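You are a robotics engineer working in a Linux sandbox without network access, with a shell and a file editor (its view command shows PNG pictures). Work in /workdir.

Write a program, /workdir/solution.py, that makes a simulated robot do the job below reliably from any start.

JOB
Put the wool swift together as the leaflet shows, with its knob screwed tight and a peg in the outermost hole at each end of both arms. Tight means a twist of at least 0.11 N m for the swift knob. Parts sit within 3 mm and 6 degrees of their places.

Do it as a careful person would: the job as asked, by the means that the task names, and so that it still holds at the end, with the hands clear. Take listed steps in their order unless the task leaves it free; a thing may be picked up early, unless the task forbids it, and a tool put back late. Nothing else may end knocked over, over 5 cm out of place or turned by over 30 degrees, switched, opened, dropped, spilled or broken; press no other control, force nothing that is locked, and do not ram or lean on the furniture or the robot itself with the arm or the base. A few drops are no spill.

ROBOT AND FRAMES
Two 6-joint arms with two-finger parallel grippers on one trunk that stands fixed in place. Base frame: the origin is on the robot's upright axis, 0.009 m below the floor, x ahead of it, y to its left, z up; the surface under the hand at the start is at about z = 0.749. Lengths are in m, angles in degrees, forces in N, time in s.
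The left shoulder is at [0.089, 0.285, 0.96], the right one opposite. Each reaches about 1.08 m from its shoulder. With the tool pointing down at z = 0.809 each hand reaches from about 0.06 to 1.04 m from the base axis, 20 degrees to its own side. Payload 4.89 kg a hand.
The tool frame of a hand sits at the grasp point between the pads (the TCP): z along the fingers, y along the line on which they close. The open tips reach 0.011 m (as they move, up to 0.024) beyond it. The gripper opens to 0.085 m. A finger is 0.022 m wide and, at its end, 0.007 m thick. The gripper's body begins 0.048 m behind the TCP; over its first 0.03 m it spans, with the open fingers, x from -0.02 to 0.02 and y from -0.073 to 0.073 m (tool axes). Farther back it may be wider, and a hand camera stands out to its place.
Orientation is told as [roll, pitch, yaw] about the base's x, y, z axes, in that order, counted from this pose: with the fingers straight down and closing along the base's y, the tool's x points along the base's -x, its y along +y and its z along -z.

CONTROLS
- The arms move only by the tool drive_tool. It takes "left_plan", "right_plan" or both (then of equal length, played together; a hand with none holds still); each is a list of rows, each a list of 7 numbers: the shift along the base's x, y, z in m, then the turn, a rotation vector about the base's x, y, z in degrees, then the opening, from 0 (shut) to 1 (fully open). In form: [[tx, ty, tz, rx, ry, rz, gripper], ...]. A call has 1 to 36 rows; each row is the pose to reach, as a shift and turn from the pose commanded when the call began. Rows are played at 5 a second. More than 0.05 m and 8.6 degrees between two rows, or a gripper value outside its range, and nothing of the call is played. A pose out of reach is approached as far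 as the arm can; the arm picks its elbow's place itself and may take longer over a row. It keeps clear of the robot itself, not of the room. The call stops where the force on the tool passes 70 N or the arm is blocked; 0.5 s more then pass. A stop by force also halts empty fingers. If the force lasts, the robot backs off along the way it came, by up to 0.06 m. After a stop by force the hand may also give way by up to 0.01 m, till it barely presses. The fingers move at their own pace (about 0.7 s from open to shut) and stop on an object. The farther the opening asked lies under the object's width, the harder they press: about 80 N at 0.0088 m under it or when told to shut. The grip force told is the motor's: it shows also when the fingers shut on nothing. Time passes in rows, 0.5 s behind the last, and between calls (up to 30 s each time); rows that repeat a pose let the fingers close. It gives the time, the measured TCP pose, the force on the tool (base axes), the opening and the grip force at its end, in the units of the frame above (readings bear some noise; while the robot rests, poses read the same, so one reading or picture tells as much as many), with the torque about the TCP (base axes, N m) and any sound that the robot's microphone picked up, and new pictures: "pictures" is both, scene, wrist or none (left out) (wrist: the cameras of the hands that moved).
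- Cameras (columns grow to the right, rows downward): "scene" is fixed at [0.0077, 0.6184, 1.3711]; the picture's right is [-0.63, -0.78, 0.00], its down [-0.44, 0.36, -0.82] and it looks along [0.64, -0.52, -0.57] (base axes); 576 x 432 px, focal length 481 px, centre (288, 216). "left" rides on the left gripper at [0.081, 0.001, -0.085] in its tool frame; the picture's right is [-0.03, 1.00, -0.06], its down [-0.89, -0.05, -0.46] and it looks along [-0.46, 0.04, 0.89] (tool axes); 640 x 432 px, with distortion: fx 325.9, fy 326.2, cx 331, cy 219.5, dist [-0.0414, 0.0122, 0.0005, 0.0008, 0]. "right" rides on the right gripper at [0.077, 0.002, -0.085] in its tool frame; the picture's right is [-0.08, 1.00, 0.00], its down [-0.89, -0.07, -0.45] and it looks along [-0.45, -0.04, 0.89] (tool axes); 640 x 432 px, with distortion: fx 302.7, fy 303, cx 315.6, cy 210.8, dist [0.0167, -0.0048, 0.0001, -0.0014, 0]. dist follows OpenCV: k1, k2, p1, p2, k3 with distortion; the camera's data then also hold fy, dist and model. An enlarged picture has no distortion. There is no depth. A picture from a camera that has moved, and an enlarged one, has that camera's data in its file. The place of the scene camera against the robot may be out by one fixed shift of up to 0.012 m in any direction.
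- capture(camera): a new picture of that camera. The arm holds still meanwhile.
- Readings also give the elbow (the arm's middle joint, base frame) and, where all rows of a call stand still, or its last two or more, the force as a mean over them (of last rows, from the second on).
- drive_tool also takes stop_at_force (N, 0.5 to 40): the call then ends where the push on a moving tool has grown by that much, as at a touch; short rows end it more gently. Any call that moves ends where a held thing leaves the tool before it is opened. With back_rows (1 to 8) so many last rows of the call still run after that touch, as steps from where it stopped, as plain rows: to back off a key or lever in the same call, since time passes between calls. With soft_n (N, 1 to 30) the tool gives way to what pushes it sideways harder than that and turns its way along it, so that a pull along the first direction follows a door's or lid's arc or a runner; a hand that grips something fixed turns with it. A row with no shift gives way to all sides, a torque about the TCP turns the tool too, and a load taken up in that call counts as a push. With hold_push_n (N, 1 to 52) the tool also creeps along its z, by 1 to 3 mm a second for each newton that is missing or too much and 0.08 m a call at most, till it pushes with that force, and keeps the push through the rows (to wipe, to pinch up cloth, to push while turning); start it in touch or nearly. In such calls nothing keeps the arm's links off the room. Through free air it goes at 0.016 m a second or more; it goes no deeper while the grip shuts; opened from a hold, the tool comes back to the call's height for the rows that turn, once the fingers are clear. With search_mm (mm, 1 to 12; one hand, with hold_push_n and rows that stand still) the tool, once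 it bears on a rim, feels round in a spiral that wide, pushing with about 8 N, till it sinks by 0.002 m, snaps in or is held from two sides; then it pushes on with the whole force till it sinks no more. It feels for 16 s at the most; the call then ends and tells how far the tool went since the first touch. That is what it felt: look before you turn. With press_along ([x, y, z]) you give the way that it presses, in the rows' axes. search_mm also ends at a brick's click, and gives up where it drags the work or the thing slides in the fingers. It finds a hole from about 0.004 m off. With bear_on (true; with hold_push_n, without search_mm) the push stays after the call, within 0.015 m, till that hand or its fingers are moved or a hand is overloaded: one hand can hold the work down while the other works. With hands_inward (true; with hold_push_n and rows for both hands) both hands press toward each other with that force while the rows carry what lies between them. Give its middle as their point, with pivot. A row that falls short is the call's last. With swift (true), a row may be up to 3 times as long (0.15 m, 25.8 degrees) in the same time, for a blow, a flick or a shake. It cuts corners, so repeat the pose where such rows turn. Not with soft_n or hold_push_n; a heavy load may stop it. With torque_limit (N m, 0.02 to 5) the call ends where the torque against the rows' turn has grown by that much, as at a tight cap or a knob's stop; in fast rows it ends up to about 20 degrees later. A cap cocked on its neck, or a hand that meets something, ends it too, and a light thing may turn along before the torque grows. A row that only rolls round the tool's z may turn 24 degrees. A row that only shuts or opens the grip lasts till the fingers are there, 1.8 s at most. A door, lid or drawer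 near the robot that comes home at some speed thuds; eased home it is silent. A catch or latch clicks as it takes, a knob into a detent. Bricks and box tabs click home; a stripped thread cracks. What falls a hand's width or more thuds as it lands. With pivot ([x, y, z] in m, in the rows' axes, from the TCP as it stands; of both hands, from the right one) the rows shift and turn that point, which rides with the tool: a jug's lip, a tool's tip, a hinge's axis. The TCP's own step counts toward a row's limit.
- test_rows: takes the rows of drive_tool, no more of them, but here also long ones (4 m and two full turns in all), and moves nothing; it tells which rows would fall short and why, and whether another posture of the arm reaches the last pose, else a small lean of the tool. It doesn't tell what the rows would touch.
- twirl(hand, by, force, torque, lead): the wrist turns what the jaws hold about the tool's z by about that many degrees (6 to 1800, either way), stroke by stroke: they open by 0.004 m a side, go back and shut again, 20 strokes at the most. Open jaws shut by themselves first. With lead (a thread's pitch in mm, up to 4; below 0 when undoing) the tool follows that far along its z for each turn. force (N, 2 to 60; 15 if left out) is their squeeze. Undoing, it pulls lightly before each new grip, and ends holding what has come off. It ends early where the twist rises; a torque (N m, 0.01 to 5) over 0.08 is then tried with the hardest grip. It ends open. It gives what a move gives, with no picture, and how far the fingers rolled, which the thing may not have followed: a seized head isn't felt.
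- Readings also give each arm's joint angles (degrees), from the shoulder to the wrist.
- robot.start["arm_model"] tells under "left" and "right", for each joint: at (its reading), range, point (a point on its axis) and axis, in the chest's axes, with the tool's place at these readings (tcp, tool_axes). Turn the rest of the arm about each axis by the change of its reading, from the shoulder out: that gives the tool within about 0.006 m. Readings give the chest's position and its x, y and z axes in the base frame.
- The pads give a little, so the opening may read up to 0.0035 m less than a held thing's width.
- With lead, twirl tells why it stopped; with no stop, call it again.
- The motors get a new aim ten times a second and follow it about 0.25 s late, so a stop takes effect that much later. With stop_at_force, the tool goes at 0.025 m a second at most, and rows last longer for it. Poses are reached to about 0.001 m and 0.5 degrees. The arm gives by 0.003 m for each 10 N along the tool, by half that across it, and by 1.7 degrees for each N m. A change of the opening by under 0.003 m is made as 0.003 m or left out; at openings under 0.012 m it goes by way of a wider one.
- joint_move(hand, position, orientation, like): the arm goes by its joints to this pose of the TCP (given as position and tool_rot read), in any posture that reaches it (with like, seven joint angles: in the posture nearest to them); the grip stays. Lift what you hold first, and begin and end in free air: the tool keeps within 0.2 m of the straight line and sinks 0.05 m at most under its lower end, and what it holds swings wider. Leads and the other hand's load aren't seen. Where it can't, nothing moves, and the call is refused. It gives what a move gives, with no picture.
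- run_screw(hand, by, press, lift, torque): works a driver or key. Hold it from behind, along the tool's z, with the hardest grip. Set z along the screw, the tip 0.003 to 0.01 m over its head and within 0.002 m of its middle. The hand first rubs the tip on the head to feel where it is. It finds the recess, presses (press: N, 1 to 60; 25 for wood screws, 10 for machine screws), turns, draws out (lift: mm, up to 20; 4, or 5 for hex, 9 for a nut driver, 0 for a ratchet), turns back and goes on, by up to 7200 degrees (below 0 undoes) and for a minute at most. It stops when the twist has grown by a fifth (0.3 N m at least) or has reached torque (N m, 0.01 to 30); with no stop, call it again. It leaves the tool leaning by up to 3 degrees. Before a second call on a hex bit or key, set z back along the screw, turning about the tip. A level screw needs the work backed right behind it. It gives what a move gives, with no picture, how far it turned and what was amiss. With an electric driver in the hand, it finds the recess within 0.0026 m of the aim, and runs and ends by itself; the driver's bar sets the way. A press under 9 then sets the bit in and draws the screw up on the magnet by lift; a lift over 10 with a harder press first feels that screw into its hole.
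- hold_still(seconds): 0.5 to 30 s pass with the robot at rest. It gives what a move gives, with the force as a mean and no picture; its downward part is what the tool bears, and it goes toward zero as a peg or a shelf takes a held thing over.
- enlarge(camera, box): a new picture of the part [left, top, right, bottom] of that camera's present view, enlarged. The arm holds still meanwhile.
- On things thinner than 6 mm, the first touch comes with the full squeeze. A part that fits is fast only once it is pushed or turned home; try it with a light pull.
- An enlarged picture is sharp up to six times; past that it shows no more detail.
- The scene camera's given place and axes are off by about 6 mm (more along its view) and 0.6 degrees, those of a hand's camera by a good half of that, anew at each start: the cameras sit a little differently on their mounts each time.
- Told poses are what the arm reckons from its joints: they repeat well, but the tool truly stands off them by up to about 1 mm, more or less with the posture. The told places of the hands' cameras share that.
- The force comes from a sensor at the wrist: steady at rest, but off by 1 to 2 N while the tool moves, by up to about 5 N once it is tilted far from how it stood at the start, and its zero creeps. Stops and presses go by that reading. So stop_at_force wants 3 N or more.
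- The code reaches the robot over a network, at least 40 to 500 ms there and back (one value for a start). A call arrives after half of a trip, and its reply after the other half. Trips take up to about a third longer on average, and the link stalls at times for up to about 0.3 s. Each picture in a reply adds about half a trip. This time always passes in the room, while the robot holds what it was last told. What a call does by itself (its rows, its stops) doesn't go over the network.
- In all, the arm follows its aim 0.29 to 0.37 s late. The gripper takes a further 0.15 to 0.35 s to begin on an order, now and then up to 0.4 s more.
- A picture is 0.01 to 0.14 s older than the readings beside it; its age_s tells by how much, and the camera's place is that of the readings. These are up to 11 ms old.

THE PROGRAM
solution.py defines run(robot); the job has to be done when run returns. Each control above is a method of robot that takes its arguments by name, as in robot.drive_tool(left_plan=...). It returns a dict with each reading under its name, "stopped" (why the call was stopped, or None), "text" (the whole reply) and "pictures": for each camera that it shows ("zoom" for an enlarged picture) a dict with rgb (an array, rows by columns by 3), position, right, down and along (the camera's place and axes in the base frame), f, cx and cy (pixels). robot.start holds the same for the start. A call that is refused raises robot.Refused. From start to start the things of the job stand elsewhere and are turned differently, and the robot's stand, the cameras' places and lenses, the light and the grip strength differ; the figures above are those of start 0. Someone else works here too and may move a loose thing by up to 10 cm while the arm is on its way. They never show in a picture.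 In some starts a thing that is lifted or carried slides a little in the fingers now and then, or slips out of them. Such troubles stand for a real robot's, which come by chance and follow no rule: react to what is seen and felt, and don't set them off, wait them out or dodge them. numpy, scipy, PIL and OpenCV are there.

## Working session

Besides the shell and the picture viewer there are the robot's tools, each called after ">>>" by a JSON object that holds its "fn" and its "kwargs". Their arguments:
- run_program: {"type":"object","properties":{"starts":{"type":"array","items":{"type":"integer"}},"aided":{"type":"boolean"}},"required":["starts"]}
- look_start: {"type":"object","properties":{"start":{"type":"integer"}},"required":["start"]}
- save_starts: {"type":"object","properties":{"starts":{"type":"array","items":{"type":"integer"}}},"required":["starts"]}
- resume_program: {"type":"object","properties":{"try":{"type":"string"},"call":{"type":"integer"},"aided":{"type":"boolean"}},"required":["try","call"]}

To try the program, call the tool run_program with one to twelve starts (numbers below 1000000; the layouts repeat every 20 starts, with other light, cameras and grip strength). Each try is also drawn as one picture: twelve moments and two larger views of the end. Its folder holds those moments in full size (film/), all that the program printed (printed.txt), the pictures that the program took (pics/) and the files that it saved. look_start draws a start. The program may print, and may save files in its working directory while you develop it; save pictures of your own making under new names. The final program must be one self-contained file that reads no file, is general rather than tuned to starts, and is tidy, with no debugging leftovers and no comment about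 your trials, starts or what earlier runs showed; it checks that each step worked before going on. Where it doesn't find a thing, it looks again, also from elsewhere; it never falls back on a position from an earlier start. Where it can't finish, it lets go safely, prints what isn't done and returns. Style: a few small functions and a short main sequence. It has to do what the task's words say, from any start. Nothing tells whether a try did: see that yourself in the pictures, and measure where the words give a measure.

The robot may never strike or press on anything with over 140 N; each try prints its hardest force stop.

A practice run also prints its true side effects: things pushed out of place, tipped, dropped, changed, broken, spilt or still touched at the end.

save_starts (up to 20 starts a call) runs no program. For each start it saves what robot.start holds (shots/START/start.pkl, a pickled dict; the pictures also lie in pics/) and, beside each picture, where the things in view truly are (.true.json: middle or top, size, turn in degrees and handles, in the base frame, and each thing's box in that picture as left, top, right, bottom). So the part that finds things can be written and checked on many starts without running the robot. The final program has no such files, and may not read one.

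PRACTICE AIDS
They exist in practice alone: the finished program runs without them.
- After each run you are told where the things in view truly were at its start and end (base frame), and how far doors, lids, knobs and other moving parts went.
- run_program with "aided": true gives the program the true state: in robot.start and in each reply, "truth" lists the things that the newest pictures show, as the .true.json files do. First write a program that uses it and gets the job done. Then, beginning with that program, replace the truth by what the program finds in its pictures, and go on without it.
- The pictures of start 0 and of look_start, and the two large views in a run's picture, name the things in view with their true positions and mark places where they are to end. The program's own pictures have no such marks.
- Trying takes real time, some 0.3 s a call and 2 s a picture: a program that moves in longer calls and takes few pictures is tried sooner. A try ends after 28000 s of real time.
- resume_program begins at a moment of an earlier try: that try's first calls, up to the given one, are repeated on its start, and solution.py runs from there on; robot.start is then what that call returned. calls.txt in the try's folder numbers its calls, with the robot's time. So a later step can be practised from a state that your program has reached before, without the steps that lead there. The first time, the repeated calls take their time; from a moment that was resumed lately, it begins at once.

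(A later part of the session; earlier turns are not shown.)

```bash
cd /workdir && wc -l src/*.py && cat src/a_head.py src/b_shapes.py src/c_fit.py
```

```text
   84 src/a_head.py
  125 src/b_shapes.py
  131 src/c_fit.py
  130 src/d_map.py
  189 src/e_hand.py
  192 src/f_bench.py
  159 src/g_handling.py
  161 src/h_job.py
   70 src/z_debug.py
 1241 total
"""Put the wool swift together: feet, spacer, washer, arms, washer, knob and four pegs.

The hand cameras map the table. Each part is measured by fitting its outline to close-ups, where
it lies and again in the fingers, and is then lowered under a force guard. Units: m, degrees, N.
"""
from contextlib import suppress
from dataclasses import dataclass, replace
from functools import partial
from itertools import product

import cv2
import numpy as np
from scipy import ndimage
from scipy.optimize import least_squares
from scipy.spatial import cKDTree
from scipy.spatial.transform import Rotation

MM = 0.001
UP = np.array([0.0, 0.0, 1.0])
FULL_OPENING = 0.085
FINGER_TIP = 0.024      # how far the tips reach beyond the TCP
FINGER_GAP = 0.008      # left between a thing and each opened finger
PITCH = 1.25 * MM       # of the spindle's thread
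TIGHT = 0.25            # N m, well over the twist asked for

# The kit's proportions in mm; the cameras measure its actual scale. Length, width and height:
SIZES = {
    "spindle foot": (260, 44, 20), "cross foot": (260, 44, 20),
    "lower arm": (420, 32, 16), "upper arm": (420, 32, 16), "arm end": (40, 32, 16),
    "spacer": (40, 40, 34), "washer": (32, 32, 5), "knob": (31, 31, 22), "peg": (16.5, 16.5, 95),
    "spindle": (8, 8, 72), "peg block": (200, 50, 23), "washer rest": (110, 44, 8),
}
BORE, TENON, PEG_CIRCLE, WASHER_POST = 4.45, 15, 190, 16
# Round things: their corners (radius, depth) from the top down, and the rims and walls that show.
PROFILES = {
    "spindle": ([(2.9, 0), (4, 1.2), (4, 10)], [0, 1], [1]),
    "spacer": ([(20, 0.9), (20, 33.5)], [0, 1], [0]),
    "washer": ([(16, 0.5), (16, 4.6)], [0, 1], []),
    "knob": ([(13.5, 0), (17, 3.2), (17, 16.2)], [0, 1, 2], []),
    "peg": ([(4, 0), (8.5, 5.1), (8.5, 11.4), (6.5, 16), (6.5, 85.5), (7.4, 88.8), (7.4, 95), (4, 95.01), (4, 109)],
            [0, 1, 6, 8], [1, 3, 5]),
}
FEET, ARMS = ("spindle foot", "cross foot"), ("lower arm", "upper arm")
BARS = FEET + ARMS
STACK = (*FEET, "spacer", "washer", *ARMS, "washer", "knob")


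class Trouble(Exception):
    """A step did not work as it should."""


class Slip(Trouble):
    """A part has left the fingers."""


def wrap(angle, period=360):
    return (angle + period / 2) % period - period / 2


def spin(vector):
    return Rotation.from_rotvec(vector, degrees=True).as_matrix()


def axes(roll, pitch, yaw):
    return Rotation.from_euler("xyz", [roll, pitch, yaw], degrees=True).as_matrix()


def heading(yaw):
    return spin(yaw * UP)[:, 0]


def bearing(vector):
    return np.degrees(np.arctan2(vector[1], vector[0]))


def span(vectors):
    """Level length."""
    return np.hypot(vectors[..., 0], vectors[..., 1])


def box_points(low, high, pitch=6 * MM):
    sides = [np.linspace(a, b, int(np.ceil((b - a) / pitch)) + 1) for a, b in zip(low, high)]
    return np.stack(np.meshgrid(*sides), -1).reshape(-1, 3)


# ---------------------------------------------------------------- shapes

@dataclass(eq=False)
class Thing:
    """A thing with the middle of its top face, its axes and its scale."""
    kind: str
    pos: np.ndarray
    rot: np.ndarray
    scale: float = 1.0

    @property
    def mm(self):
        return self.scale * MM

    @property
    def size(self):
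        return np.array(SIZES[self.kind]) * self.mm

    @property
    def yaw(self):
        return bearing(self.rot[:, 0])

    @property
    def base(self):
        """The middle of its lower end."""
        return self.placed(-(self.size[2] + TENON * self.mm * (self.kind == "peg")) * UP)

    def placed(self, points):
        return self.pos + points @ self.rot.T

    def local(self, points):
        return (points - self.pos) @ self.rot

    def turned(self, angle):
        return replace(self, rot=spin(angle * UP) @ self.rot)

    def raised(self, height):
        return replace(self, pos=self.pos + height * UP)

    def standing_at(self, z):
        return self.raised(z - self.base[2])

    def upright(self):
        return replace(self, rot=spin(self.yaw * UP))

    def beside(self, kind, x=0, z=0):
        """Another thing of the kit, so many mm along and above this one."""
        return replace(self, kind=kind, pos=self.placed(np.array([x, 0, z]) * self.mm))

    def moved_with(self, before, after):
        """The thing as it rides along with another one."""
        return replace(self, pos=after.placed(before.local(self.pos)), rot=after.rot @ before.rot.T @ self.rot)

    def changed(self, by):
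        """The thing shifted (mm) and turned (degrees) in its own axes and scaled (%) by seven numbers."""
        return Thing(self.kind, self.placed(by[:3] * MM), self.rot @ spin(by[3:6]), self.scale + by[6] / 100)

    def distance(self, points):
        """How far the points are from the thing, seen from above."""
        offsets = abs(self.upright().local(points))
        if self.kind in PROFILES:
            return span(offsets) - self.size[0] / 2
        return span(np.maximum(offsets - self.size / 2, 0))

    def bulk(self):
        """Points that fill the thing."""
        points = box_points(self.size * (-0.5, -0.5, -1), self.size * (0.5, 0.5, 0))
        return self.placed(points[span(points) < self.size[0] / 2 + 3 * MM])


def line(a, b, count):
    """An edge as short strokes, each a pair of points."""
    steps = (np.arange(count)[:, None, None] + np.array([[0.5], [0.51]])) / count
    return np.array(a) + steps * np.subtract(b, a)


def ring(radius, z, count=48, lobes=0.0):
    angle = (np.arange(count)[:, None] + np.array([0, 0.01])) * 2 * np.pi / count
    radius = radius * (1 - lobes * np.sin(4 * angle) ** 2)
    return np.stack([radius * np.cos(angle), radius * np.sin(angle), np.full_like(angle, z)], -1)


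def round_shape(kind, eye):
    """The edges of a round thing as seen from the eye, and a test for being inside it."""
    corners, rims, walls = PROFILES[kind]
    radii, depths = np.transpose(corners)
    lobes = 0.095 * (kind == "knob")
    edges = [ring(radii[rim], -depths[rim], lobes=lobes) for rim in rims]
    if kind in ("spacer", "washer"):
        edges.append(ring(BORE + (1.15 if kind == "washer" else 0.85), 0, 24))
    for wall, side in product(walls, (-1, 1)):
        graze = np.degrees(np.arccos(min(1, radii[wall] / span(eye))))
        flank = radii[wall] * heading(bearing(eye) + side * graze)
        count = int(4 * np.sqrt(depths[wall + 1] - depths[wall]))
        edges.append(line(flank - depths[wall] * UP, flank - depths[wall + 1] * UP, count))
    return np.concatenate(edges), lambda p: span(p) < np.interp(-p[..., 2], depths, radii * (1 - lobes), 0, 0)


def bar_shape(kind, _eye):
    """The edges of the notched middle of a bar, and a test for being inside it."""
    _, width, height = SIZES[kind]
    half, end = width / 2, 90
    notched, plain = (0, -height) if kind in ("spindle foot", "lower arm") else (-height, 0)
    edges = [] if kind == "spindle foot" else [ring(BORE, max(plain, -height / 2), 40)]
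    for y in (-half, half):
        edges += [line((-end, y, plain), (end, y, plain), 48),
                  line((-end, y, notched), (-half, y, notched), 20),
                  line((half, y, notched), (end, y, notched), 20),
                  line((-half, y, -height / 2), (half, y, -height / 2), 12),
                  line((y, -half, notched), (y, half, notched), 16)]

    def inside(p):
        notch = (abs(p[..., 0]) < half) & (abs(p[..., 2] - notched) < height / 2)
        return (abs(p[..., 1]) < half) & (abs(p[..., 2] + height / 2) < height / 2) & ~notch
    return np.concatenate(edges), inside


def end_shape(kind, _eye):
    """The edges round an arm's outermost hole."""
    end, half, _ = np.divide(SIZES[kind], 2)
    edges = [ring(BORE, 0), line((end, -half, 0), (end, half, 0), 16)]
    edges += [line((-end, y, 0), (end, y, 0), 16) for y in (-half, half)]
    return np.concatenate(edges), lambda p: p[..., 2] < 0

# ---------------------------------------------------------------- measuring in close-ups

class View:
    """A picture without distortion; mount is the camera's error, shared by all of its pictures."""

    def __init__(self, picture, mount):
        self.picture, self.mount = picture, mount
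        self.focal = np.array([picture["f"], picture.get("fy", picture["f"])])
        self.centre = np.array([picture["cx"], picture["cy"]])
        self.rgb = picture["rgb"]
        if "dist" in picture:
            lens = np.vstack([np.column_stack([np.diag(self.focal), self.centre]), UP])
            self.rgb = cv2.undistort(self.rgb, lens, np.array(picture["dist"], float))
        self.smooth = cv2.GaussianBlur(self.rgb.astype(np.float32), (0, 0), 1.0)

    def pose(self):
        told = np.column_stack([self.picture[name] for name in ("right", "down", "along")])
        return self.picture["position"] + told @ self.mount[:3] * MM, told @ spin(self.mount[3:])

    @property
    def eye(self):
        return self.pose()[0]

    def project(self, points):
        eye, rot = self.pose()
        seen = (points - eye) @ rot
        return self.centre + self.focal * seen[..., :2] / np.maximum(seen[..., 2:], MM)

    def shows(self, pixels, margin=4):
        return np.all((pixels > margin) & (pixels < np.array(self.rgb.shape[1::-1]) - margin), -1)

    def pixels_per_mm(self, point):
        return self.focal[0] * MM / np.linalg.norm(point - self.eye)

    def edge_field(self):
        """Thin edges, as vectors at twice the angle of their normals, so that polarity drops out."""
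        gx, gy = (cv2.Sobel(self.smooth, -1, *order) / 8 for order in ((1, 0), (0, 1)))
        field = np.dstack([(gx * gx - gy * gy).sum(2), 2 * (gx * gy).sum(2)])
        field = cv2.GaussianBlur(field, (0, 0), 1.0)
        strength = np.sqrt(np.linalg.norm(field, axis=2))
        floor = 5 * np.median(strength) + 1
        return field / (cv2.dilate(strength, np.ones((7, 7))) ** 2 + floor ** 2)[..., None], floor


def sample(image, pixels):
    flat = pixels.reshape(len(pixels), -1, 2).astype(np.float32)
    values = cv2.remap(image, flat, None, cv2.INTER_LINEAR, borderMode=cv2.BORDER_REPLICATE)
    return values.reshape(*pixels.shape[:-1], -1)


def outline(thing, view):
    """Pixels and normals of the thing's visible edges, and how the pixels follow its seven numbers."""
    shape = bar_shape if thing.kind in BARS else round_shape if thing.kind in PROFILES else end_shape
    eye = thing.local(view.eye) / thing.mm
    strokes, inside = shape(thing.kind, eye)
    rays = strokes[:, 0] + np.geomspace(0.002, 0.5, 20)[:, None, None] * (eye - strokes[:, 0])
    drawn, *nudged = (view.project(other.placed(strokes * other.mm))
                      for other in (thing, *map(thing.changed, 0.01 * np.eye(7))))
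    keep = ~inside(rays).any(0) & view.shows(drawn[:, 0])
    along = (drawn[:, 1] - drawn[:, 0])[keep]
    normals = along[:, ::-1] * (1, -1) / (np.linalg.norm(along, axis=1, keepdims=True) + 1e-12)
    return drawn[keep, 0], normals, np.stack(nudged - drawn, -1)[keep, 0] * 100


def search(thing, views, fields, spread):
    """Rough fit: a shrinking swarm of guesses, scored on less and less blurred edges."""
    random = np.random.default_rng(0)
    outlines = [outline(thing, view) for view in views]
    best = np.zeros((1, 7))
    for share in (1, 0.3, 0.15, 0.08, 0.04):
        guesses = best[random.integers(len(best), size=4000)] + random.normal(size=(4000, 7)) * spread * share
        guesses[:len(best)] = best
        score = -0.004 * ((guesses / np.maximum(spread, 1e-6)) ** 2).sum(1)
        for view, field, (pixels, normals, slopes) in zip(views, fields, outlines):
            if len(pixels):
                blur = max(2.0, 0.15 * share * max(spread[:3].max(), 4) * view.pixels_per_mm(thing.pos))
                doubled = np.column_stack([normals[:, 0] ** 2 - normals[:, 1] ** 2, 2 * normals.prod(1)])
                shifted = pixels + np.tensordot(guesses, slopes, (1, 2))
                found = sample(cv2.GaussianBlur(field, (0, 0), blur), shifted)
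                score += (found * doubled).sum(2).mean(1) * blur / 1.5 / len(views)
        best = guesses[np.argsort(-score)[:int(10 + 60 * share)]]
    return best[0]


def nearest_edges(view, pixels, normals, reach, floor):
    """How far along each normal the nearest clear edge lies, in pixels, and how clear it is."""
    steps = np.arange(-int(reach) - 2, int(reach) + 3)
    along = np.arange(-3, 4, 1.5)[:, None] * (normals[:, ::-1] * (1, -1))[:, None, None]
    strips = sample(view.smooth, pixels[:, None, None] + steps[:, None, None] * normals[:, None, None] + along)
    slope = np.linalg.norm(np.gradient(strips.mean(2), axis=1), axis=2)
    before, here, after = slope[:, :-2], slope[:, 1:-1], slope[:, 2:]
    clear = (here >= before) * (here > after) * here ** 2 / (here ** 2 + floor ** 2)
    best = np.argmax(clear * here ** 0.3 * np.exp(-(steps[1:-1] / reach) ** 2), 1)
    before, here, after, clear = (a[np.arange(len(best)), best] for a in (before, here, after, clear))
    return steps[1:-1][best] + np.clip((after - before) / (4 * here - 2 * before - 2 * after + 1e-6), -1, 1), clear


def fit(thing, views, shift=(0, 0, 0), turn=(0, 0, 0), scale=0):
    """Fit the thing's outline to the views, given how far off it may be (mm, degrees, %).

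    Returns the fitted thing and the share of its outline that lies on edges in the worst view.
    """
    spread = np.array([*shift, *turn, scale], float)
    fields, floors = zip(*(view.edge_field() for view in views))
    change = search(thing, views, fields, spread)
    thing, change = thing.changed(change), change / np.maximum(spread, 1e-9)
    for reach_mm in (1.2, 0.9, 0.7, 0.5, 0.5):
        matrix, vector, support = np.eye(7), -change, []
        for view, floor in zip(views, floors):
            pixels, normals, slopes = outline(thing, view)
            if len(pixels) < 20:
                return thing, 0.0
            reach = max(2.5, reach_mm * view.pixels_per_mm(thing.pos))
            gaps, clear = nearest_edges(view, pixels, normals, reach, floor / 2)
            weights = clear / (1 + (2.5 * gaps / reach) ** 2) ** 2
            rows = np.einsum("nk,nkp->np", normals, slopes) * spread
            matrix = matrix + rows.T * weights @ rows / reach ** 2
            vector = vector + rows.T * weights @ gaps / reach ** 2
            support.append(np.mean((clear > 0.4) & (abs(gaps) < 0.6 * reach)))
        step = np.linalg.solve(matrix, vector)
        thing, change = thing.changed(step * spread), change + step
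    return thing, min(support)


def measure(thing, views, **spread):
    """The thing fitted to the views, which have to show it."""
    fitted, support = fit(thing, views, **spread)
    if support < 0.3:
        raise Trouble(f"the {thing.kind} was not seen where it should be")
    return fitted
```

```bash
cd /workdir && cat src/d_map.py src/e_hand.py
```

```text
# ---------------------------------------------------------------- the table from above

CELL = 2 * MM
GRID = np.dstack(np.meshgrid(np.arange(0.28, 1.12, CELL), np.arange(-0.84, 0.84, CELL), 0.0, indexing="ij"))


def table_colours(view, z, step=1):
    """The view laid on the level z, as log colours less the table's own, and a weight for each cell."""
    points = GRID[::step, ::step] + z * UP
    pixels, rays = view.project(points), points - view.eye
    seen = view.shows(pixels, 10)
    colours = np.log(sample(view.rgb, pixels) + np.float32(8))
    central = colours[seen & (span(points - GRID.mean((0, 1))) < 0.45)]
    greenest = central[np.argsort(central[:, 0] - central[:, 1])[:len(central) // 2]]
    return colours - np.median(greenest, 0), seen * (rays[..., 2] / np.linalg.norm(rays, axis=2)) ** 12


def blend(layers, weights):
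    return np.einsum("vij...,vij->ij...", layers, weights / (np.sum(weights, 0) + 1e-9))


def table_outline(red, seen):
    green = ndimage.binary_opening(seen & (red < 0.08), iterations=2)
    labels = ndimage.label(green)[0]
    cells = np.argwhere(labels == np.argmax(np.bincount(labels[green], minlength=2)))
    return cv2.fillConvexPoly(np.zeros(red.shape), cv2.convexHull(cells[:, ::-1]), 1) > 0


def parts_level(views):
    """The level at which the views of the things on the table agree best."""
    def disagreement(z):
        colours, weights = map(np.array, zip(*(table_colours(view, z, 3) for view in views)))
        reds, weights = colours[..., 0] - colours[..., 1], (weights > 0.01) * 1.0
        red = blend(reds, weights)
        table = ndimage.binary_erosion(table_outline(red, weights.any(0)), iterations=4)
        return blend(abs(reds - red), weights)[table].mean()
    return min(np.arange(0.72, 0.80, 0.004), key=disagreement)


def colour_layers(mosaic, table):
    """How far each cell has the colours of the kit. What is beyond the table counts as wood."""
    def ramp(values, low, high):
        return np.clip((values - low) / (high - low), 0, 1)
    red, green, blue = np.moveaxis(mosaic, 2, 0)
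    wood = ramp((red - blue) / np.clip(ndimage.maximum_filter(red - blue, 9), 0.3, 0.6), 0.35, 0.75)
    dark = ramp(-green, 0.05, 0.8)
    layers = {"wood": np.maximum(wood, ~table), "brown": wood * dark, "white": (1 - wood) * ramp(blue, 0, 0.8),
              "black": (1 - wood) * dark * ramp(red - green, 0, 0.12)}
    return {name: ndimage.gaussian_filter(layer, 0.7) for name, layer in layers.items()}


def template(kind):
    """How a thing shows from above: weighted groups of points (mm) in the map's layers."""
    half, side, _ = np.divide(SIZES[kind], 2)

    def grid(xs, ys):
        return np.array([(x, y, 0) for x in xs for y in ys])

    def circles(*shares):
        return np.concatenate([ring(share * half, 0, 16)[:, 0] for share in shares])
    if kind == "washer":
        return [("white", circles(0.55, 0.8), 1), ("white", circles(0.06, 1.2, 1.25, 1.3), -1)]
    if kind in ("spacer", "knob"):
        layer = "brown" if kind == "spacer" else "black"
        return [(layer, circles(0.45, 0.75), 1), (layer, circles(1.45), -1)]
    along, across = np.linspace(-0.95, 0.95, 14) * half, np.array([-0.6, 0, 0.6]) * side
    body = [("wood", grid(along, across), 1), ("wood", grid(along, (-side - 6, side + 6)), -0.7),
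            ("wood", grid((4 - half, half - 4), across), 0.3), ("wood", grid((-4 - half, half + 4), across), -0.3)]
    return [*body, ("brown", grid(along, across), 0.3 if kind == "peg block" else -0.3)]


def on_map(layer, places, points, yaw):
    """The layer's values at points that are turned by the yaw and laid round each of the places."""
    cells = ((places - GRID[0, 0]) / CELL)[:, None, 1::-1] + (points @ spin(yaw * UP).T / CELL)[:, 1::-1]
    return sample(layer, cells)[..., 0]


def outside(things, places, margin):
    """Those of the places that lie neither under nor over one of the things."""
    for thing in things:
        places = places[thing.distance(places) > margin]
    return places


class TableMap:
    """A mosaic of the table top at the height z, in which things are found by colour and outline."""

    def __init__(self, views, z):
        colours, weights = map(np.array, zip(*(table_colours(view, z + 0.015) for view in views)))
        mosaic = blend(colours, weights)
        table = table_outline(mosaic[..., 0] - mosaic[..., 1], weights.any(0))
        self.z, self.layers = z, colour_layers(mosaic, table)
        self.inland = ndimage.distance_transform_edt(ndimage.binary_erosion(table)) * CELL
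        smooth = ndimage.gaussian_filter(colours, (0, 1, 1, 0))
        edges = np.linalg.norm(np.hypot(*np.gradient(smooth, axis=(1, 2))), axis=3) > 0.05
        agreed = blend(ndimage.maximum_filter(edges, (1, 9, 9)), (weights > 0) * 1.0) > 0.7
        self.busy = GRID[::2, ::2][((agreed | (self.layers["wood"] > 0.5)) & (self.inland > 0.02))[::2, ::2]]

    def clutter(self, things):
        """Points on walls round whatever else stands on the table, such as the leaflet."""
        mask = np.zeros(GRID[::2, ::2].shape[:2], bool)
        mask[tuple(np.rint((outside(things, self.busy, 0.03) - GRID[0, 0]) / CELL / 2).astype(int).T[:2])] = True
        mask = ndimage.binary_opening(ndimage.binary_closing(mask, iterations=2), np.ones((8, 8)))
        rim = GRID[::2, ::2][mask & ~ndimage.binary_erosion(mask)]
        return (rim[:, None] + np.arange(self.z, self.z + 0.15, 0.015)[:, None] * UP).reshape(-1, 3)

    def erase(self, thing):
        """Take a thing off the map, so that it is not found twice. A high one shows over a wider area."""
        near = thing.distance(GRID) < 0.002 + 0.3 * max(0, thing.pos[2] - self.z - 0.025)
        for layer in self.layers.values():
            layer[near] = 0

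    def find(self, kind, places, scales):
        """The best match for this kind of thing near one of the places, standing on the table."""
        groups, (length, width, height) = template(kind), SIZES[kind]

        def match(yaw, scale):
            scores = sum(weight * on_map(self.layers[layer], places, points * scale * MM, yaw).mean(1)
                         for layer, points, weight in groups)
            return scores.max(), np.argmax(scores), yaw, scale
        trials = product(range(0, 180, 4 if length > width else 180), scales[:1])
        for reach, turn in ((0.15 * length * MM, 1.0), (0.004, 0.3), (0, 0)):
            self.score, index, yaw, scale = max(match(*trial) for trial in trials)
            thing = Thing(kind, places[index], spin(yaw * UP), scale)
            places = thing.placed(box_points((-reach, -0.004, 0), (reach, 0.004, 0), CELL))
            trials = product(yaw + turn * np.arange(-3, 4), scales)
        self.erase(thing)
        return thing.raised(self.z + height * thing.mm)


# ---------------------------------------------------------------- hands

LENS = np.array([-0.08, 0.0, 0.085])    # roughly, in the tool's axes, whose z is taken to point up


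class Hand:
    """An arm with its gripper and camera, and the thing that it holds."""

    def __init__(self, robot, side):
        self.robot, self.side = robot, side
        self.shoulder = np.add(robot.start["arm_model"][side]["point"][0], robot.start["chest position"])
        self.sign = np.sign(self.shoulder[1])
        self.mount, self.opening, self.shut, self.held = np.zeros(6), FULL_OPENING, False, None
        self.read(robot.start)
        self.first_tool, self.first_view = self.tool, View(robot.start["pictures"][side], self.mount)

    def read(self, reply):
        pos, rot, self.width, self.force, self.torque = (np.array(reply[f"{self.side}_{name}"]) for name in (
            "position", "tool_rot", "width", "ft_force", "wrist_torque"))
        tool = Thing("tool", pos, axes(*rot))
        self.held, self.tool = self.held and self.held.moved_with(self.tool, tool), tool

    def spare_reach(self, places):
        """How much farther out than these places the tool could go, pointing down."""
        wrist_height = places[..., 2] + 0.242 - self.shoulder[2]
        return np.hypot(np.sqrt(0.817 ** 2 - wrist_height ** 2) + 0.1, 0.133) - 0.006 - span(places - self.shoulder)

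    def easy_yaw(self, pos):
        """The tool's yaw at this place with the wrist in the middle of its range."""
        out = pos - self.shoulder
        return bearing(out) + self.sign * np.degrees(np.arcsin(0.133 / span(out)))

    def coordinates(self, tool):
        roll, pitch, yaw = Rotation.from_matrix(tool.rot).as_euler("xyz", degrees=True)
        middle = self.easy_yaw(tool.pos)
        return np.array([*tool.pos, roll, pitch, middle + np.clip(wrap(yaw - middle), -174, 174)])

    def drive(self, rows, **options):
        """Play rows of shifts and turns, and tell whether they were stopped."""
        plan = [[*map(float, row), 0 if self.shut else float(self.opening / FULL_OPENING)] for row in rows]
        reply = self.robot.drive_tool(**{f"{self.side}_plan": plan}, **options)
        self.read(reply)
        if self.held and self.width < 0.7 * self.held.size[1]:
            lost, self.held = self.held, None
            raise Slip(f"the {lost.kind} slipped out of the fingers")
        return bool(reply["stopped"])

    def way_to(self, tool, step):
        """The straight way to a pose, bent inwards where it would lead out of reach."""
        start, end = self.coordinates(self.tool), self.coordinates(tool)
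        count = int(max(np.linalg.norm((end - start)[:3]) / step, np.linalg.norm((end - start)[3:]) / 7.5)) + 1
        way = np.linspace(start, end, count + 1)[[*range(count + 1), count]]
        out = (way[1:, :3] - self.shoulder) * (1, 1, 0)
        way[1:, :3] += out * (np.minimum(self.spare_reach(way[1:, :3]), 0) / span(out))[:, None]
        return way

    def sweep(self, tool):
        """Points that the gripper and its load pass on the way to a pose."""
        points = box_points((-0.1, -0.05, 0), (0.01, 0.05, 0), 0.02)
        if self.held:
            points = np.vstack([points, self.tool.local(self.held.bulk())])
        return np.array([row[:3] + points @ axes(*row[3:]).T for row in self.way_to(tool, 0.02)])

    def go(self, tool, step=0.04, **options):
        way = self.way_to(tool, step)
        per_call = 36 if np.ptp(way[:, 5]) < 160 else 20
        for first in range(0, len(way) - 1, per_call):
            leg = way[first:first + per_call + 1]
            turns = Rotation.from_euler("xyz", leg[:, 3:], degrees=True)
            rows = np.hstack([leg[:, :3] - leg[0, :3], (turns * turns[0].inv()).as_rotvec(degrees=True)])
            if self.drive(rows[1:], **options):
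                if "stop_at_force" not in options:
                    raise Trouble(f"the {self.side} hand was blocked")
                return True
        return False

    def feel_to(self, tool, force=5, step=0.003):
        """Move slowly to a pose, and tell whether something was touched on the way."""
        return self.go(tool, step, stop_at_force=force)

    def swing(self, angle, about, step, **options):
        """Turn about an upright axis through a point."""
        angles = np.linspace(0, angle, int(abs(angle) / step) + 2)[1:]
        pivot = ((about - self.tool.pos) * (1, 1, 0)).tolist()
        return self.drive(np.outer(angles, np.eye(6)[5]), pivot=pivot, **options)

    def aim(self, target):
        """Shift the held thing till its lower end is over the point that target() gives.

        The arm leaves out very small moves, so each correction goes by way of a step aside.
        """
        for share in [1] + [0.5] * 11:
            miss = (target() - self.held.base) * (1, 1, 0)
            if span(miss @ self.tool.rot / (0.35, 0.2, 1)) < MM:
                return
            self.drive([(*(share * miss + (aside, 0, 0)), 0, 0, 0) for aside in (0.006, 0.006, 0, 0)])

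    def shut_on(self, thing):
        """Grip a thing. The pads square it up between them, but leave its pitch as it is."""
        self.shut = True
        self.drive(np.zeros((4, 6)))
        if abs(self.width - thing.size[1]) > 4.5 * MM:
            raise Trouble(f"the fingers did not close on the {thing.kind}")
        pitch = Rotation.from_matrix(self.tool.rot.T @ thing.rot).as_rotvec(degrees=True) * (0, 1, 0)
        place = self.tool.placed(self.tool.local(thing.pos) * (1, 0, 1))
        self.held = replace(thing, pos=place, rot=self.tool.rot @ spin(pitch))

    def release(self):
        self.shut, self.held = False, None
        self.drive(np.zeros((4, 6)))

    def bringing(self, goal):
        """The tool's pose that brings the held thing to the goal."""
        return self.tool.moved_with(self.held, goal)

    def rise(self, z):
        if self.tool.pos[2] < z - 0.003:
            self.go(self.tool.raised(z - self.tool.pos[2]), 0.025)

    def park(self):
        home = Thing("tool", np.array([0.42, 0.6 * self.sign, 1.08]), np.eye(3))
        if np.linalg.norm(home.pos - self.tool.pos) > 0.02:
            self.rise(1.03)
            self.go(home)

    def look(self, thing):
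        """A close-up of a thing."""
        depth, radius = {"spindle": (0, 15), "peg": (50, 35)}.get(thing.kind, (8, 50 if thing.kind in BARS else 35))
        point = self.first_tool.placed(self.tool.local(thing.placed(-depth * MM * UP)))
        middle = np.array(self.first_view.rgb.shape[1::-1]) / 2
        half = middle * np.clip(radius * self.first_view.pixels_per_mm(point) / middle[1], 1 / 6, 1)
        centre = np.clip(self.first_view.project(point), half, 2 * middle - half)
        box = [int(value) for value in (*(centre - half), *(centre + half))]
        return View(self.robot.enlarge(camera=self.side, box=box)["pictures"]["zoom"], self.mount)

    def overview(self):
        """The camera's whole picture, down to where the fingers begin."""
        view = View(self.robot.capture(camera=self.side)["pictures"][self.side], self.mount)
        tips = self.tool.placed(np.array([(-0.012, y, -0.015) for y in (-0.05, 0.05)]))
        view.rgb = view.rgb[:int(view.project(tips)[:, 1].min())]
        return view


def grip_pose(thing):
    """The tool as it holds a thing across its y axis. Bars are held beside their middle."""
    if thing.kind == "peg":
        height = -12 * MM
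    else:
        height = FINGER_TIP - thing.size[2] + {"washer": -1, "spacer": 12, "knob": 4.5}.get(thing.kind, 3.5) * MM
    return Thing("tool", thing.placed(np.array([43 * thing.mm * (thing.kind in BARS), 0, height])), thing.rot)


def gripper_bulk(thing):
    """Points that fill the opened gripper round a thing, with the camera and its line of sight."""
    half, tool = thing.size[1] / 2 + FINGER_GAP, grip_pose(thing)
    boxes = [((-0.011, -half - 0.008, -FINGER_TIP), (0.011, half + 0.008, 0.014)),
             ((-0.015, -half - 0.026, 0.02), (0.015, half + 0.026, 0.048)),
             ((-0.02, -0.07, 0.055), (0.02, 0.07, 0.08)), ((-0.11, -0.03, 0.068), (-0.06, 0.03, 0.09))]
    points = tool.placed(np.concatenate([box_points(low, high, 0.011) for low, high in boxes]))
    return np.concatenate([points, np.linspace(thing.pos, tool.placed(LENS), 12)])


def viewpoint(point, rot, distance, side):
    """A tool pose from which the camera sees a point past the fingers, from that far above it."""
    return Thing("tool", point + rot @ (np.array([-0.3, side, 1]) * distance - LENS), rot)


def calibrate(hand, end):
    """Find how the camera sits on the hand from looks at an arm's end, and return that end."""
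    views, pixels, values = [], [], np.zeros(9)

    def misses(trial):
        hand.mount[:] = trial[:6]
        hole = end.pos + trial[6:] * MM
        gaps = [(view.project(hole) - pixel) / view.pixels_per_mm(hole) for view, pixel in zip(views, pixels)]
        return np.concatenate([np.ravel(gaps) / 0.12, trial / (4, 4, 4, 0.4, 0.4, 0.4, 8, 8, 8)])
    for roll, yaw, distance, side in ((0, 0, 0.42, 0), (0, 0, 0.27, 0.6), (-25, 0, 0.29, 0), (0, 85, 0.24, 0),
                                      (0, 0, 0.23, 0), (0, -85, 0.24, 0), (25, 0, 0.29, 0), (0, 0, 0.27, -0.6)):
        guess = replace(end, pos=end.pos + values[6:] * MM)
        hand.go(viewpoint(guess.pos, axes(roll, 0, yaw), distance, side))
        views.append(hand.look(guess))
        pixels.append(views[-1].project(measure(guess, views[-1:], shift=(6, 6, 0), turn=(0, 0, 1), scale=2).pos))
        values = least_squares(misses, values).x
    if abs(misses(values)[:-9]).max() > 10:
        hand.mount[:] = 0
        raise Trouble("the looks at an arm's end did not agree")
    return measure(guess, views, shift=(1, 1, 1), turn=(0, 0, 1), scale=2)
```

```bash
cd /workdir && cat src/f_bench.py src/g_handling.py
```

```text
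# ---------------------------------------------------------------- what lies where

class Bench:
    """The hands, the table, the things on it, and the parts that are already in the swift."""

    def __init__(self, robot):
        self.hands = [Hand(robot, "left"), Hand(robot, "right")]
        self.swift, self.loose, self.mistaken, self.tight = [], [], [], False
        self.level = self.scale = self.map = self.clutter = self.room = self.taken_from = None

    @property
    def spindle(self):
        return self.swift[0].beside("spindle", z=SIZES["spindle"][2])

    def lying(self, *kinds):
        return [thing for thing in self.loose if thing.kind in kinds]

    def forget(self, thing):
        self.loose = [other for other in self.loose if other is not thing]

    def shift_swift(self, before, after):
        self.swift = [part.moved_with(before, after) for part in self.swift]

    def find(self, kind):
        places = self.map.busy
        reach = np.max([hand.spare_reach(places + self.level * UP) for hand in self.hands], 0)
        if not np.any(reach > -0.05):
            raise Trouble(f"no {kind} was seen")
        thing = self.map.find(kind, places[reach > -0.05], [self.scale] if self.scale else np.arange(0.88, 1.14, 0.015))
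        return thing.beside(kind, z=WASHER_POST * (kind == "washer"))


def overviews(hands, aside):
    """Pictures of the whole table."""
    views = []
    for hand in hands:
        hand.park()
    for hand in hands:
        for x, y, pitch in ((0.46, 0.45, 6), (0.46, 0.15, 6), (0.62, 0.15, 0),
                            (0.76, 0.15, -14), (0.76, 0.45, -14), (0.62, 0.45, 0)):
            hand.go(Thing("tool", np.array([x, y * hand.sign + aside, 1.14]), axes(0, pitch, 0)))
            views.append(hand.overview())
        hand.park()
    return views


def take_bearings(bench, views):
    """Calibrate both cameras, which also gives the table's height and the kit's scale."""
    bench.level = parts_level(views) - 0.01
    bench.map = TableMap(views, bench.level)
    ends = [end for kind in ARMS for end in arm_ends(bench.find(kind))]
    seen = []
    for hand in bench.hands:
        seen.append(calibrate(hand, min(ends, key=lambda end: abs(hand.spare_reach(end.pos) - 0.3))))
        hand.park()
    bench.level, bench.scale = np.mean([(end.base[2], end.scale) for end in seen], 0)


def find_parts(bench):
    """Find the parts that are not yet in the swift, and what they stand on. The plainest come first."""
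    order = (*ARMS, *FEET, "peg block", "washer", "spacer", "knob")
    for kind in sorted((*STACK[len(bench.swift):], "peg block"), key=order.index):
        bench.loose.append(bench.find(kind))
        if len(bench.lying("washer")) == 2 and not bench.lying("washer rest"):
            one, other = (washer.pos for washer in bench.lying("washer"))
            rest = Thing("washer rest", (one + other) / 2, spin(bearing(one - other) * UP), bench.scale)
            bench.loose.append(rest.standing_at(bench.level))
            bench.map.erase(rest)
    block = bench.lying("peg block")[0]
    bench.loose += [block.beside("peg", x, SIZES["peg"][2]).turned(30) for x in (-75, -25, 25, 75)]


def survey(bench, aside):
    """Map the table anew. The pictures are taken so far aside from their usual places."""
    views = overviews(bench.hands, aside)
    if not bench.scale:
        take_bearings(bench, views)
    bench.map, bench.loose = TableMap(views, bench.level), bench.lying("washer rest")
    if len(bench.swift) == 1:
        bench.swift.clear()
    for thing in bench.swift + bench.mistaken:
        bench.map.erase(thing)
    bench.mistaken.clear()
    find_parts(bench)
    bench.clutter = bench.map.clutter(bench.swift + bench.loose)
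    bench.room = np.minimum(cKDTree(bench.clutter[:, :2]).query(GRID[..., :2], distance_upper_bound=0.3)[0], 0.3)


def arm_ends(arm):
    return [arm.turned(angle).beside("arm end", PEG_CIRCLE) for angle in (0, 180)]


# ---------------------------------------------------------------- planning

def ways_round(thing):
    """The turns of a thing that make no difference to it and suit the fingers."""
    step = 180 if thing.kind in (*BARS, "peg") else 45 if thing.kind == "knob" else 15
    return map(thing.turned, range(0, 360, step))


def strain(hand, tool):
    """How awkward a pose is for the arm and its wrist."""
    spare, wrist = hand.spare_reach(tool.pos + 0.03 * UP), abs(wrap(tool.yaw - hand.easy_yaw(tool.pos)))
    return max(0, 2 - 200 * spare) ** 2 + max(0, wrist - 155) - spare + wrist / 300


def plan_grip(bench, part, seat=None):
    """The hand, and the ways round, in which a part is best taken and put on its seat."""
    others = [thing.bulk() for thing in bench.swift + bench.loose if thing is not part]
    obstacles = cKDTree(np.concatenate([bench.clutter, *others]))

    def cost(hand, way):
        gaps = obstacles.query(gripper_bulk(way), distance_upper_bound=0.02)[0]
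        return np.sum(np.clip(1 - gaps / 0.02, 0, 1) ** 3) + strain(hand, grip_pose(way))
    plans = [(hand, *(min(ways_round(pose), key=partial(cost, hand)) for pose in (part, seat or part)))
             for hand in bench.hands]
    return min(plans, key=lambda plan: sum(cost(plan[0], way) for way in plan[1:]))


def seats(foot):
    """The place of each part of the stack, given the spindle foot."""
    tops = np.cumsum([SIZES[kind][2] * (kind not in (*FEET, "upper arm")) for kind in STACK])
    turns = {"cross foot": 90, "lower arm": 45, "upper arm": 135}
    return [foot.beside(kind, z=top).turned(turns.get(kind, 0)) for kind, top in zip(STACK, tops)]


def margins(bar):
    """The things that must not lie under or beside this bar of the swift, with the extra room that they need."""
    if bar.kind in ARMS:
        wanted = {"upper arm": 0.005, "washer": 0.035, "knob": 0.035, "peg": 0.018}
    else:
        wanted = dict.fromkeys((*STACK[2:], "washer rest", "peg block"), 0) | {"cross foot": 0.008, "knob": 0.01}
    return {kind: margin for kind, margin in wanted.items() if kind != bar.kind and bar.kind in BARS}


def lack(room):
    """A cost that rises steeply as the room to spare runs out. Moving a part costs about 1."""
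    return np.exp(2 - room / 0.006)


def crowding(room, places, bar):
    """For each place, the lack of room round the bar if it lay there."""
    axis = np.linspace(-0.5, 0.5, 25)[:, None] * (bar.size[0] - bar.size[1] / 2, 0, 0)
    return lack(on_map(room, places, axis, bar.yaw).min(1) - bar.size[1] / 2)


def best_pose(bench, part, hands, cost):
    """The pose of a part on the table that costs least, of those in reach of the hands."""
    places = np.vstack([part.pos, GRID[::4, ::4][bench.map.inland[::4, ::4] > 0.03] + part.pos[2] * UP])
    spare = np.min([hand.spare_reach(places + 0.15 * UP) for hand in hands], 0)
    places, spare, turns = places[spare > 0], spare[spare > 0], np.arange(-90, 90, 5)
    way = span(places - part.pos) + abs(turns[:, None]) / 500
    costs = [cost(places, part.turned(turn)) for turn in turns] + lack(spare - 0.03) + way + (way > 0)
    turn, place = np.unravel_index(np.argmin(costs), costs.shape)
    if costs.min() > 300:
        raise Trouble(f"there is no room for the {part.kind}")
    return replace(part.turned(turns[turn]), pos=places[place])


def choose_site(bench, foot):
    """A pose for the spindle foot with room for the swift, its holes in reach and few parts in the way."""
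    rooms = {thing: thing.distance(GRID) for thing in bench.loose}
    hand = max(bench.hands, key=lambda each: each.spare_reach(bench.lying("peg block")[0].pos))

    def costs(places, pose):
        yield crowding(np.min([rooms[peg] for peg in bench.lying("peg")], 0) - 0.09, places, pose.beside("knob"))
        for bar in seats(pose):
            for thing in bench.lying(*margins(bar)):
                cost = crowding(rooms[thing] - margins(bar)[thing.kind], places, bar)
                yield np.minimum(cost, 1) if thing.kind in (*BARS, "spacer", "knob") else cost
            if bar.kind in FEET:
                yield crowding(np.minimum(bench.room, bench.map.inland + 0.015), places, bar)
            if bar.kind in ARMS:
                yield crowding(bench.room - 0.01, places, bar)
                yield from (lack(hand.spare_reach(places + end.raised(0.11).pos - pose.pos)) for end in arm_ends(bar))
    return best_pose(bench, foot, bench.hands, lambda places, pose: sum(costs(places, pose)))


def in_the_way(bench, seat):
    return [thing for thing in bench.lying(*margins(seat)) if thing.kind in STACK
            and crowding(thing.distance(GRID) - margins(seat)[thing.kind], seat.pos[None], seat)[0] > 1.5]


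def free_place(bench, part, hand, site):
    """The nearest pose for a part that is clear of all things and of the swift that is to stand on the site."""
    rooms = [thing.distance(GRID) - 0.01 for thing in bench.loose + bench.swift if thing is not part]
    rooms += [thing.distance(GRID) - 0.06 for thing in bench.lying("peg")]
    rooms += [bar.distance(GRID) - margins(bar)[part.kind] for bar in seats(site) if part.kind in margins(bar)]
    room = np.min([bench.room - 0.05, bench.map.inland + 0.005, *rooms], 0)
    return best_pose(bench, part, [hand], lambda places, pose: crowding(room, places, pose))


# ---------------------------------------------------------------- handling parts

# Shifts (mm) along and across the fingers and turns (degrees) to try where a part catches.
WIGGLES = [(0, 0, 0), (0.5, 0, 0.7), (-0.5, 0, -0.7), (0, 0.5, 1.4), (0, -0.5, -1.4),
           (1.1, 0, 0), (-1.1, 0, 0), (0, 1.1, 0), (0, -1.1, 0)]


def travel(bench, hand, pose, ray=UP):
    """Move to where a ray from a pose is high enough to pass over the kit, and if need be over the leaflet."""
    for other in bench.hands:
        if other is not hand:
            other.park()
    hang = hand.tool.pos[2] - hand.held.base[2] if hand.held else FINGER_TIP
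    for top in (max(thing.pos[2] for thing in bench.loose + bench.swift), bench.level + 0.25):
        goal = replace(pose, pos=pose.pos + ray * (top + hang + 0.02 - pose.pos[2]))
        if on_map(bench.room, np.zeros((1, 3)), hand.sweep(goal)[:, ::3].reshape(-1, 3), 0).min() > 0.02:
            break
    hand.rise(goal.pos[2])
    hand.go(goal)


def descend(hand, pose):
    if hand.feel_to(pose, step=0.005):
        raise Trouble(f"the {hand.side} hand met something on its way down")


def side_views(bench, hand, thing, yaw):
    """Two close-ups of a thing, which together also tell its height."""
    views = []
    for side in (-0.3, 0.3):
        near, far = (viewpoint(thing.pos, spin(yaw * UP), distance, side) for distance in (0, 1))
        travel(bench, hand, near, far.pos - near.pos)
        views.append(hand.look(thing))
    return views


def yaw_doubt(thing):
    """How far a thing may be turned from where it is expected, as far as that shows."""
    return 1.5 if thing.kind in BARS else 15 * (thing.kind == "knob")


def look_alikes(kind):
    return next(kinds for kinds in (FEET, ARMS, [kind]) if kind in kinds)


def identify(bench, thing, seat=None):
    """Measure a thing that the map shows, and tell it from its twin. None if it is not there."""
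    hand, way, _ = plan_grip(bench, thing, seat)
    views = side_views(bench, hand, thing, way.yaw)
    guesses = [replace(thing, kind=kind) for kind in look_alikes(thing.kind)]
    guesses += [thing.standing_at(bench.level)] * (thing.kind == "washer")
    spread = (8 if thing.kind == "peg" else 5, 4, 1), (0, 0, yaw_doubt(thing))
    part, support = max((fit(guess, views, *spread) for guess in guesses), key=lambda found: found[1])
    bench.forget(thing)
    if support < 0.35:
        bench.mistaken += [thing] * (thing.kind in STACK)
        return None
    for twin in bench.lying(part.kind):
        twin.kind = thing.kind
    bench.loose.append(part)
    return part


def locate(bench, kind, seat=None):
    """The loose part of this kind that lies nearest to the swift."""
    def rank(thing):
        return thing.kind != kind, min((other.distance(thing.pos) for other in bench.swift), default=0)
    for thing in sorted(bench.lying(*look_alikes(kind)), key=rank):
        part = identify(bench, thing, seat)
        if part and part.kind == kind:
            return part
    raise Trouble(f"no {kind} was seen")


def reach_round(bench, hand, part):
    """Bring the open fingers round a part, making sure that it is still there. Returns it as last seen."""
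    tool = grip_pose(part)
    hand.opening = part.size[1] + 2 * FINGER_GAP
    travel(bench, hand, tool)
    descend(hand, tool.raised(part.pos[2] + FINGER_TIP + 0.012 - tool.pos[2]))
    part = measure(part, [hand.look(part)], shift=(2, 2, 0), turn=(0, 0, yaw_doubt(part)))
    descend(hand, grip_pose(part))
    return part


def fetch(bench, part, seat):
    """Take a loose part. Returns the hand that holds it, and the seat turned to suit that hand."""
    hand, way, seat = plan_grip(bench, part, seat)
    hand.shut_on(reach_round(bench, hand, way))
    bench.forget(part)
    bench.taken_from = hand.held
    return hand, seat


def check_hold(hand):
    """Measure how the part sits in the fingers. It counts as having slid only if that fits clearly better."""
    part, views = hand.held, [hand.look(hand.held)]
    firm, support = fit(part, views, (2, 0.5, 1), (0.5, 1.5 * (part.kind not in BARS), 0.3))
    slid, rival = fit(part, views, (7, 0.5, 6), (0.5, 7, 0.3))
    hand.held = (part, firm, slid)[np.argmax([0.3, support, rival - 0.12])]


def poise(hand, entry):
    """Bring the held part, however it sits in the fingers, to a little above the pose in which it enters its place."""
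    descend(hand, hand.bringing(entry.raised(0.02)))
    check_hold(hand)
    descend(hand, hand.bringing(entry.raised(0.012)))


def lower(hand, z):
    """Lower the held part till it rests, and tell whether its lower end got down to the height z."""
    gap, before = hand.held.base[2] - z, np.inf
    with suppress(Slip):
        while 2.5 * MM < gap < before - 2 * MM:
            hand.feel_to(hand.tool.raised(-gap - 5 * MM))
            gap, before = hand.held.base[2] - z, gap
    return gap < 5 * MM or not hand.held


def put(bench, hand, seat, z):
    """Lower the held part on to its seat, over or into something that begins at the height z."""
    travel(bench, hand, hand.bringing(seat))
    for x, y, turn in WIGGLES:
        entry = seat.standing_at(z).changed(np.array([x, y, 0, 0, 0, turn, 0]))
        poise(hand, entry)
        hand.aim(lambda: entry.base)
        if lower(hand, seat.base[2]):
            return
        hand.rise(hand.bringing(entry).pos[2] + 0.02)
    raise Trouble(f"the {seat.kind} did not go down to its place")


def set_down(bench, hand, place):
    """Put the held part on the table, or back on its rest."""
    put(bench, hand, place, place.base[2] + (TENON * place.mm if place.kind == "peg" else 0.003))
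    hand.release()
    bench.loose.append(place)


def clear_way(bench, seat, site):
    """Set aside the parts that lie where a bar of the swift has to go."""
    for thing in in_the_way(bench, seat):
        part = identify(bench, thing)
        if not part:
            raise Trouble(f"the {thing.kind} is no longer where it was")
        set_down(bench, *fetch(bench, part, free_place(bench, part, plan_grip(bench, part)[0], site)))


def let_go(bench):
    """Put back what a hand still holds, or failing that lay it down where it is, and open the fingers."""
    for hand in bench.hands:
        if hand.held:
            with suppress(Trouble):
                set_down(bench, hand, bench.taken_from)
        if hand.held:
            lower(hand, bench.level)
        hand.release()
```

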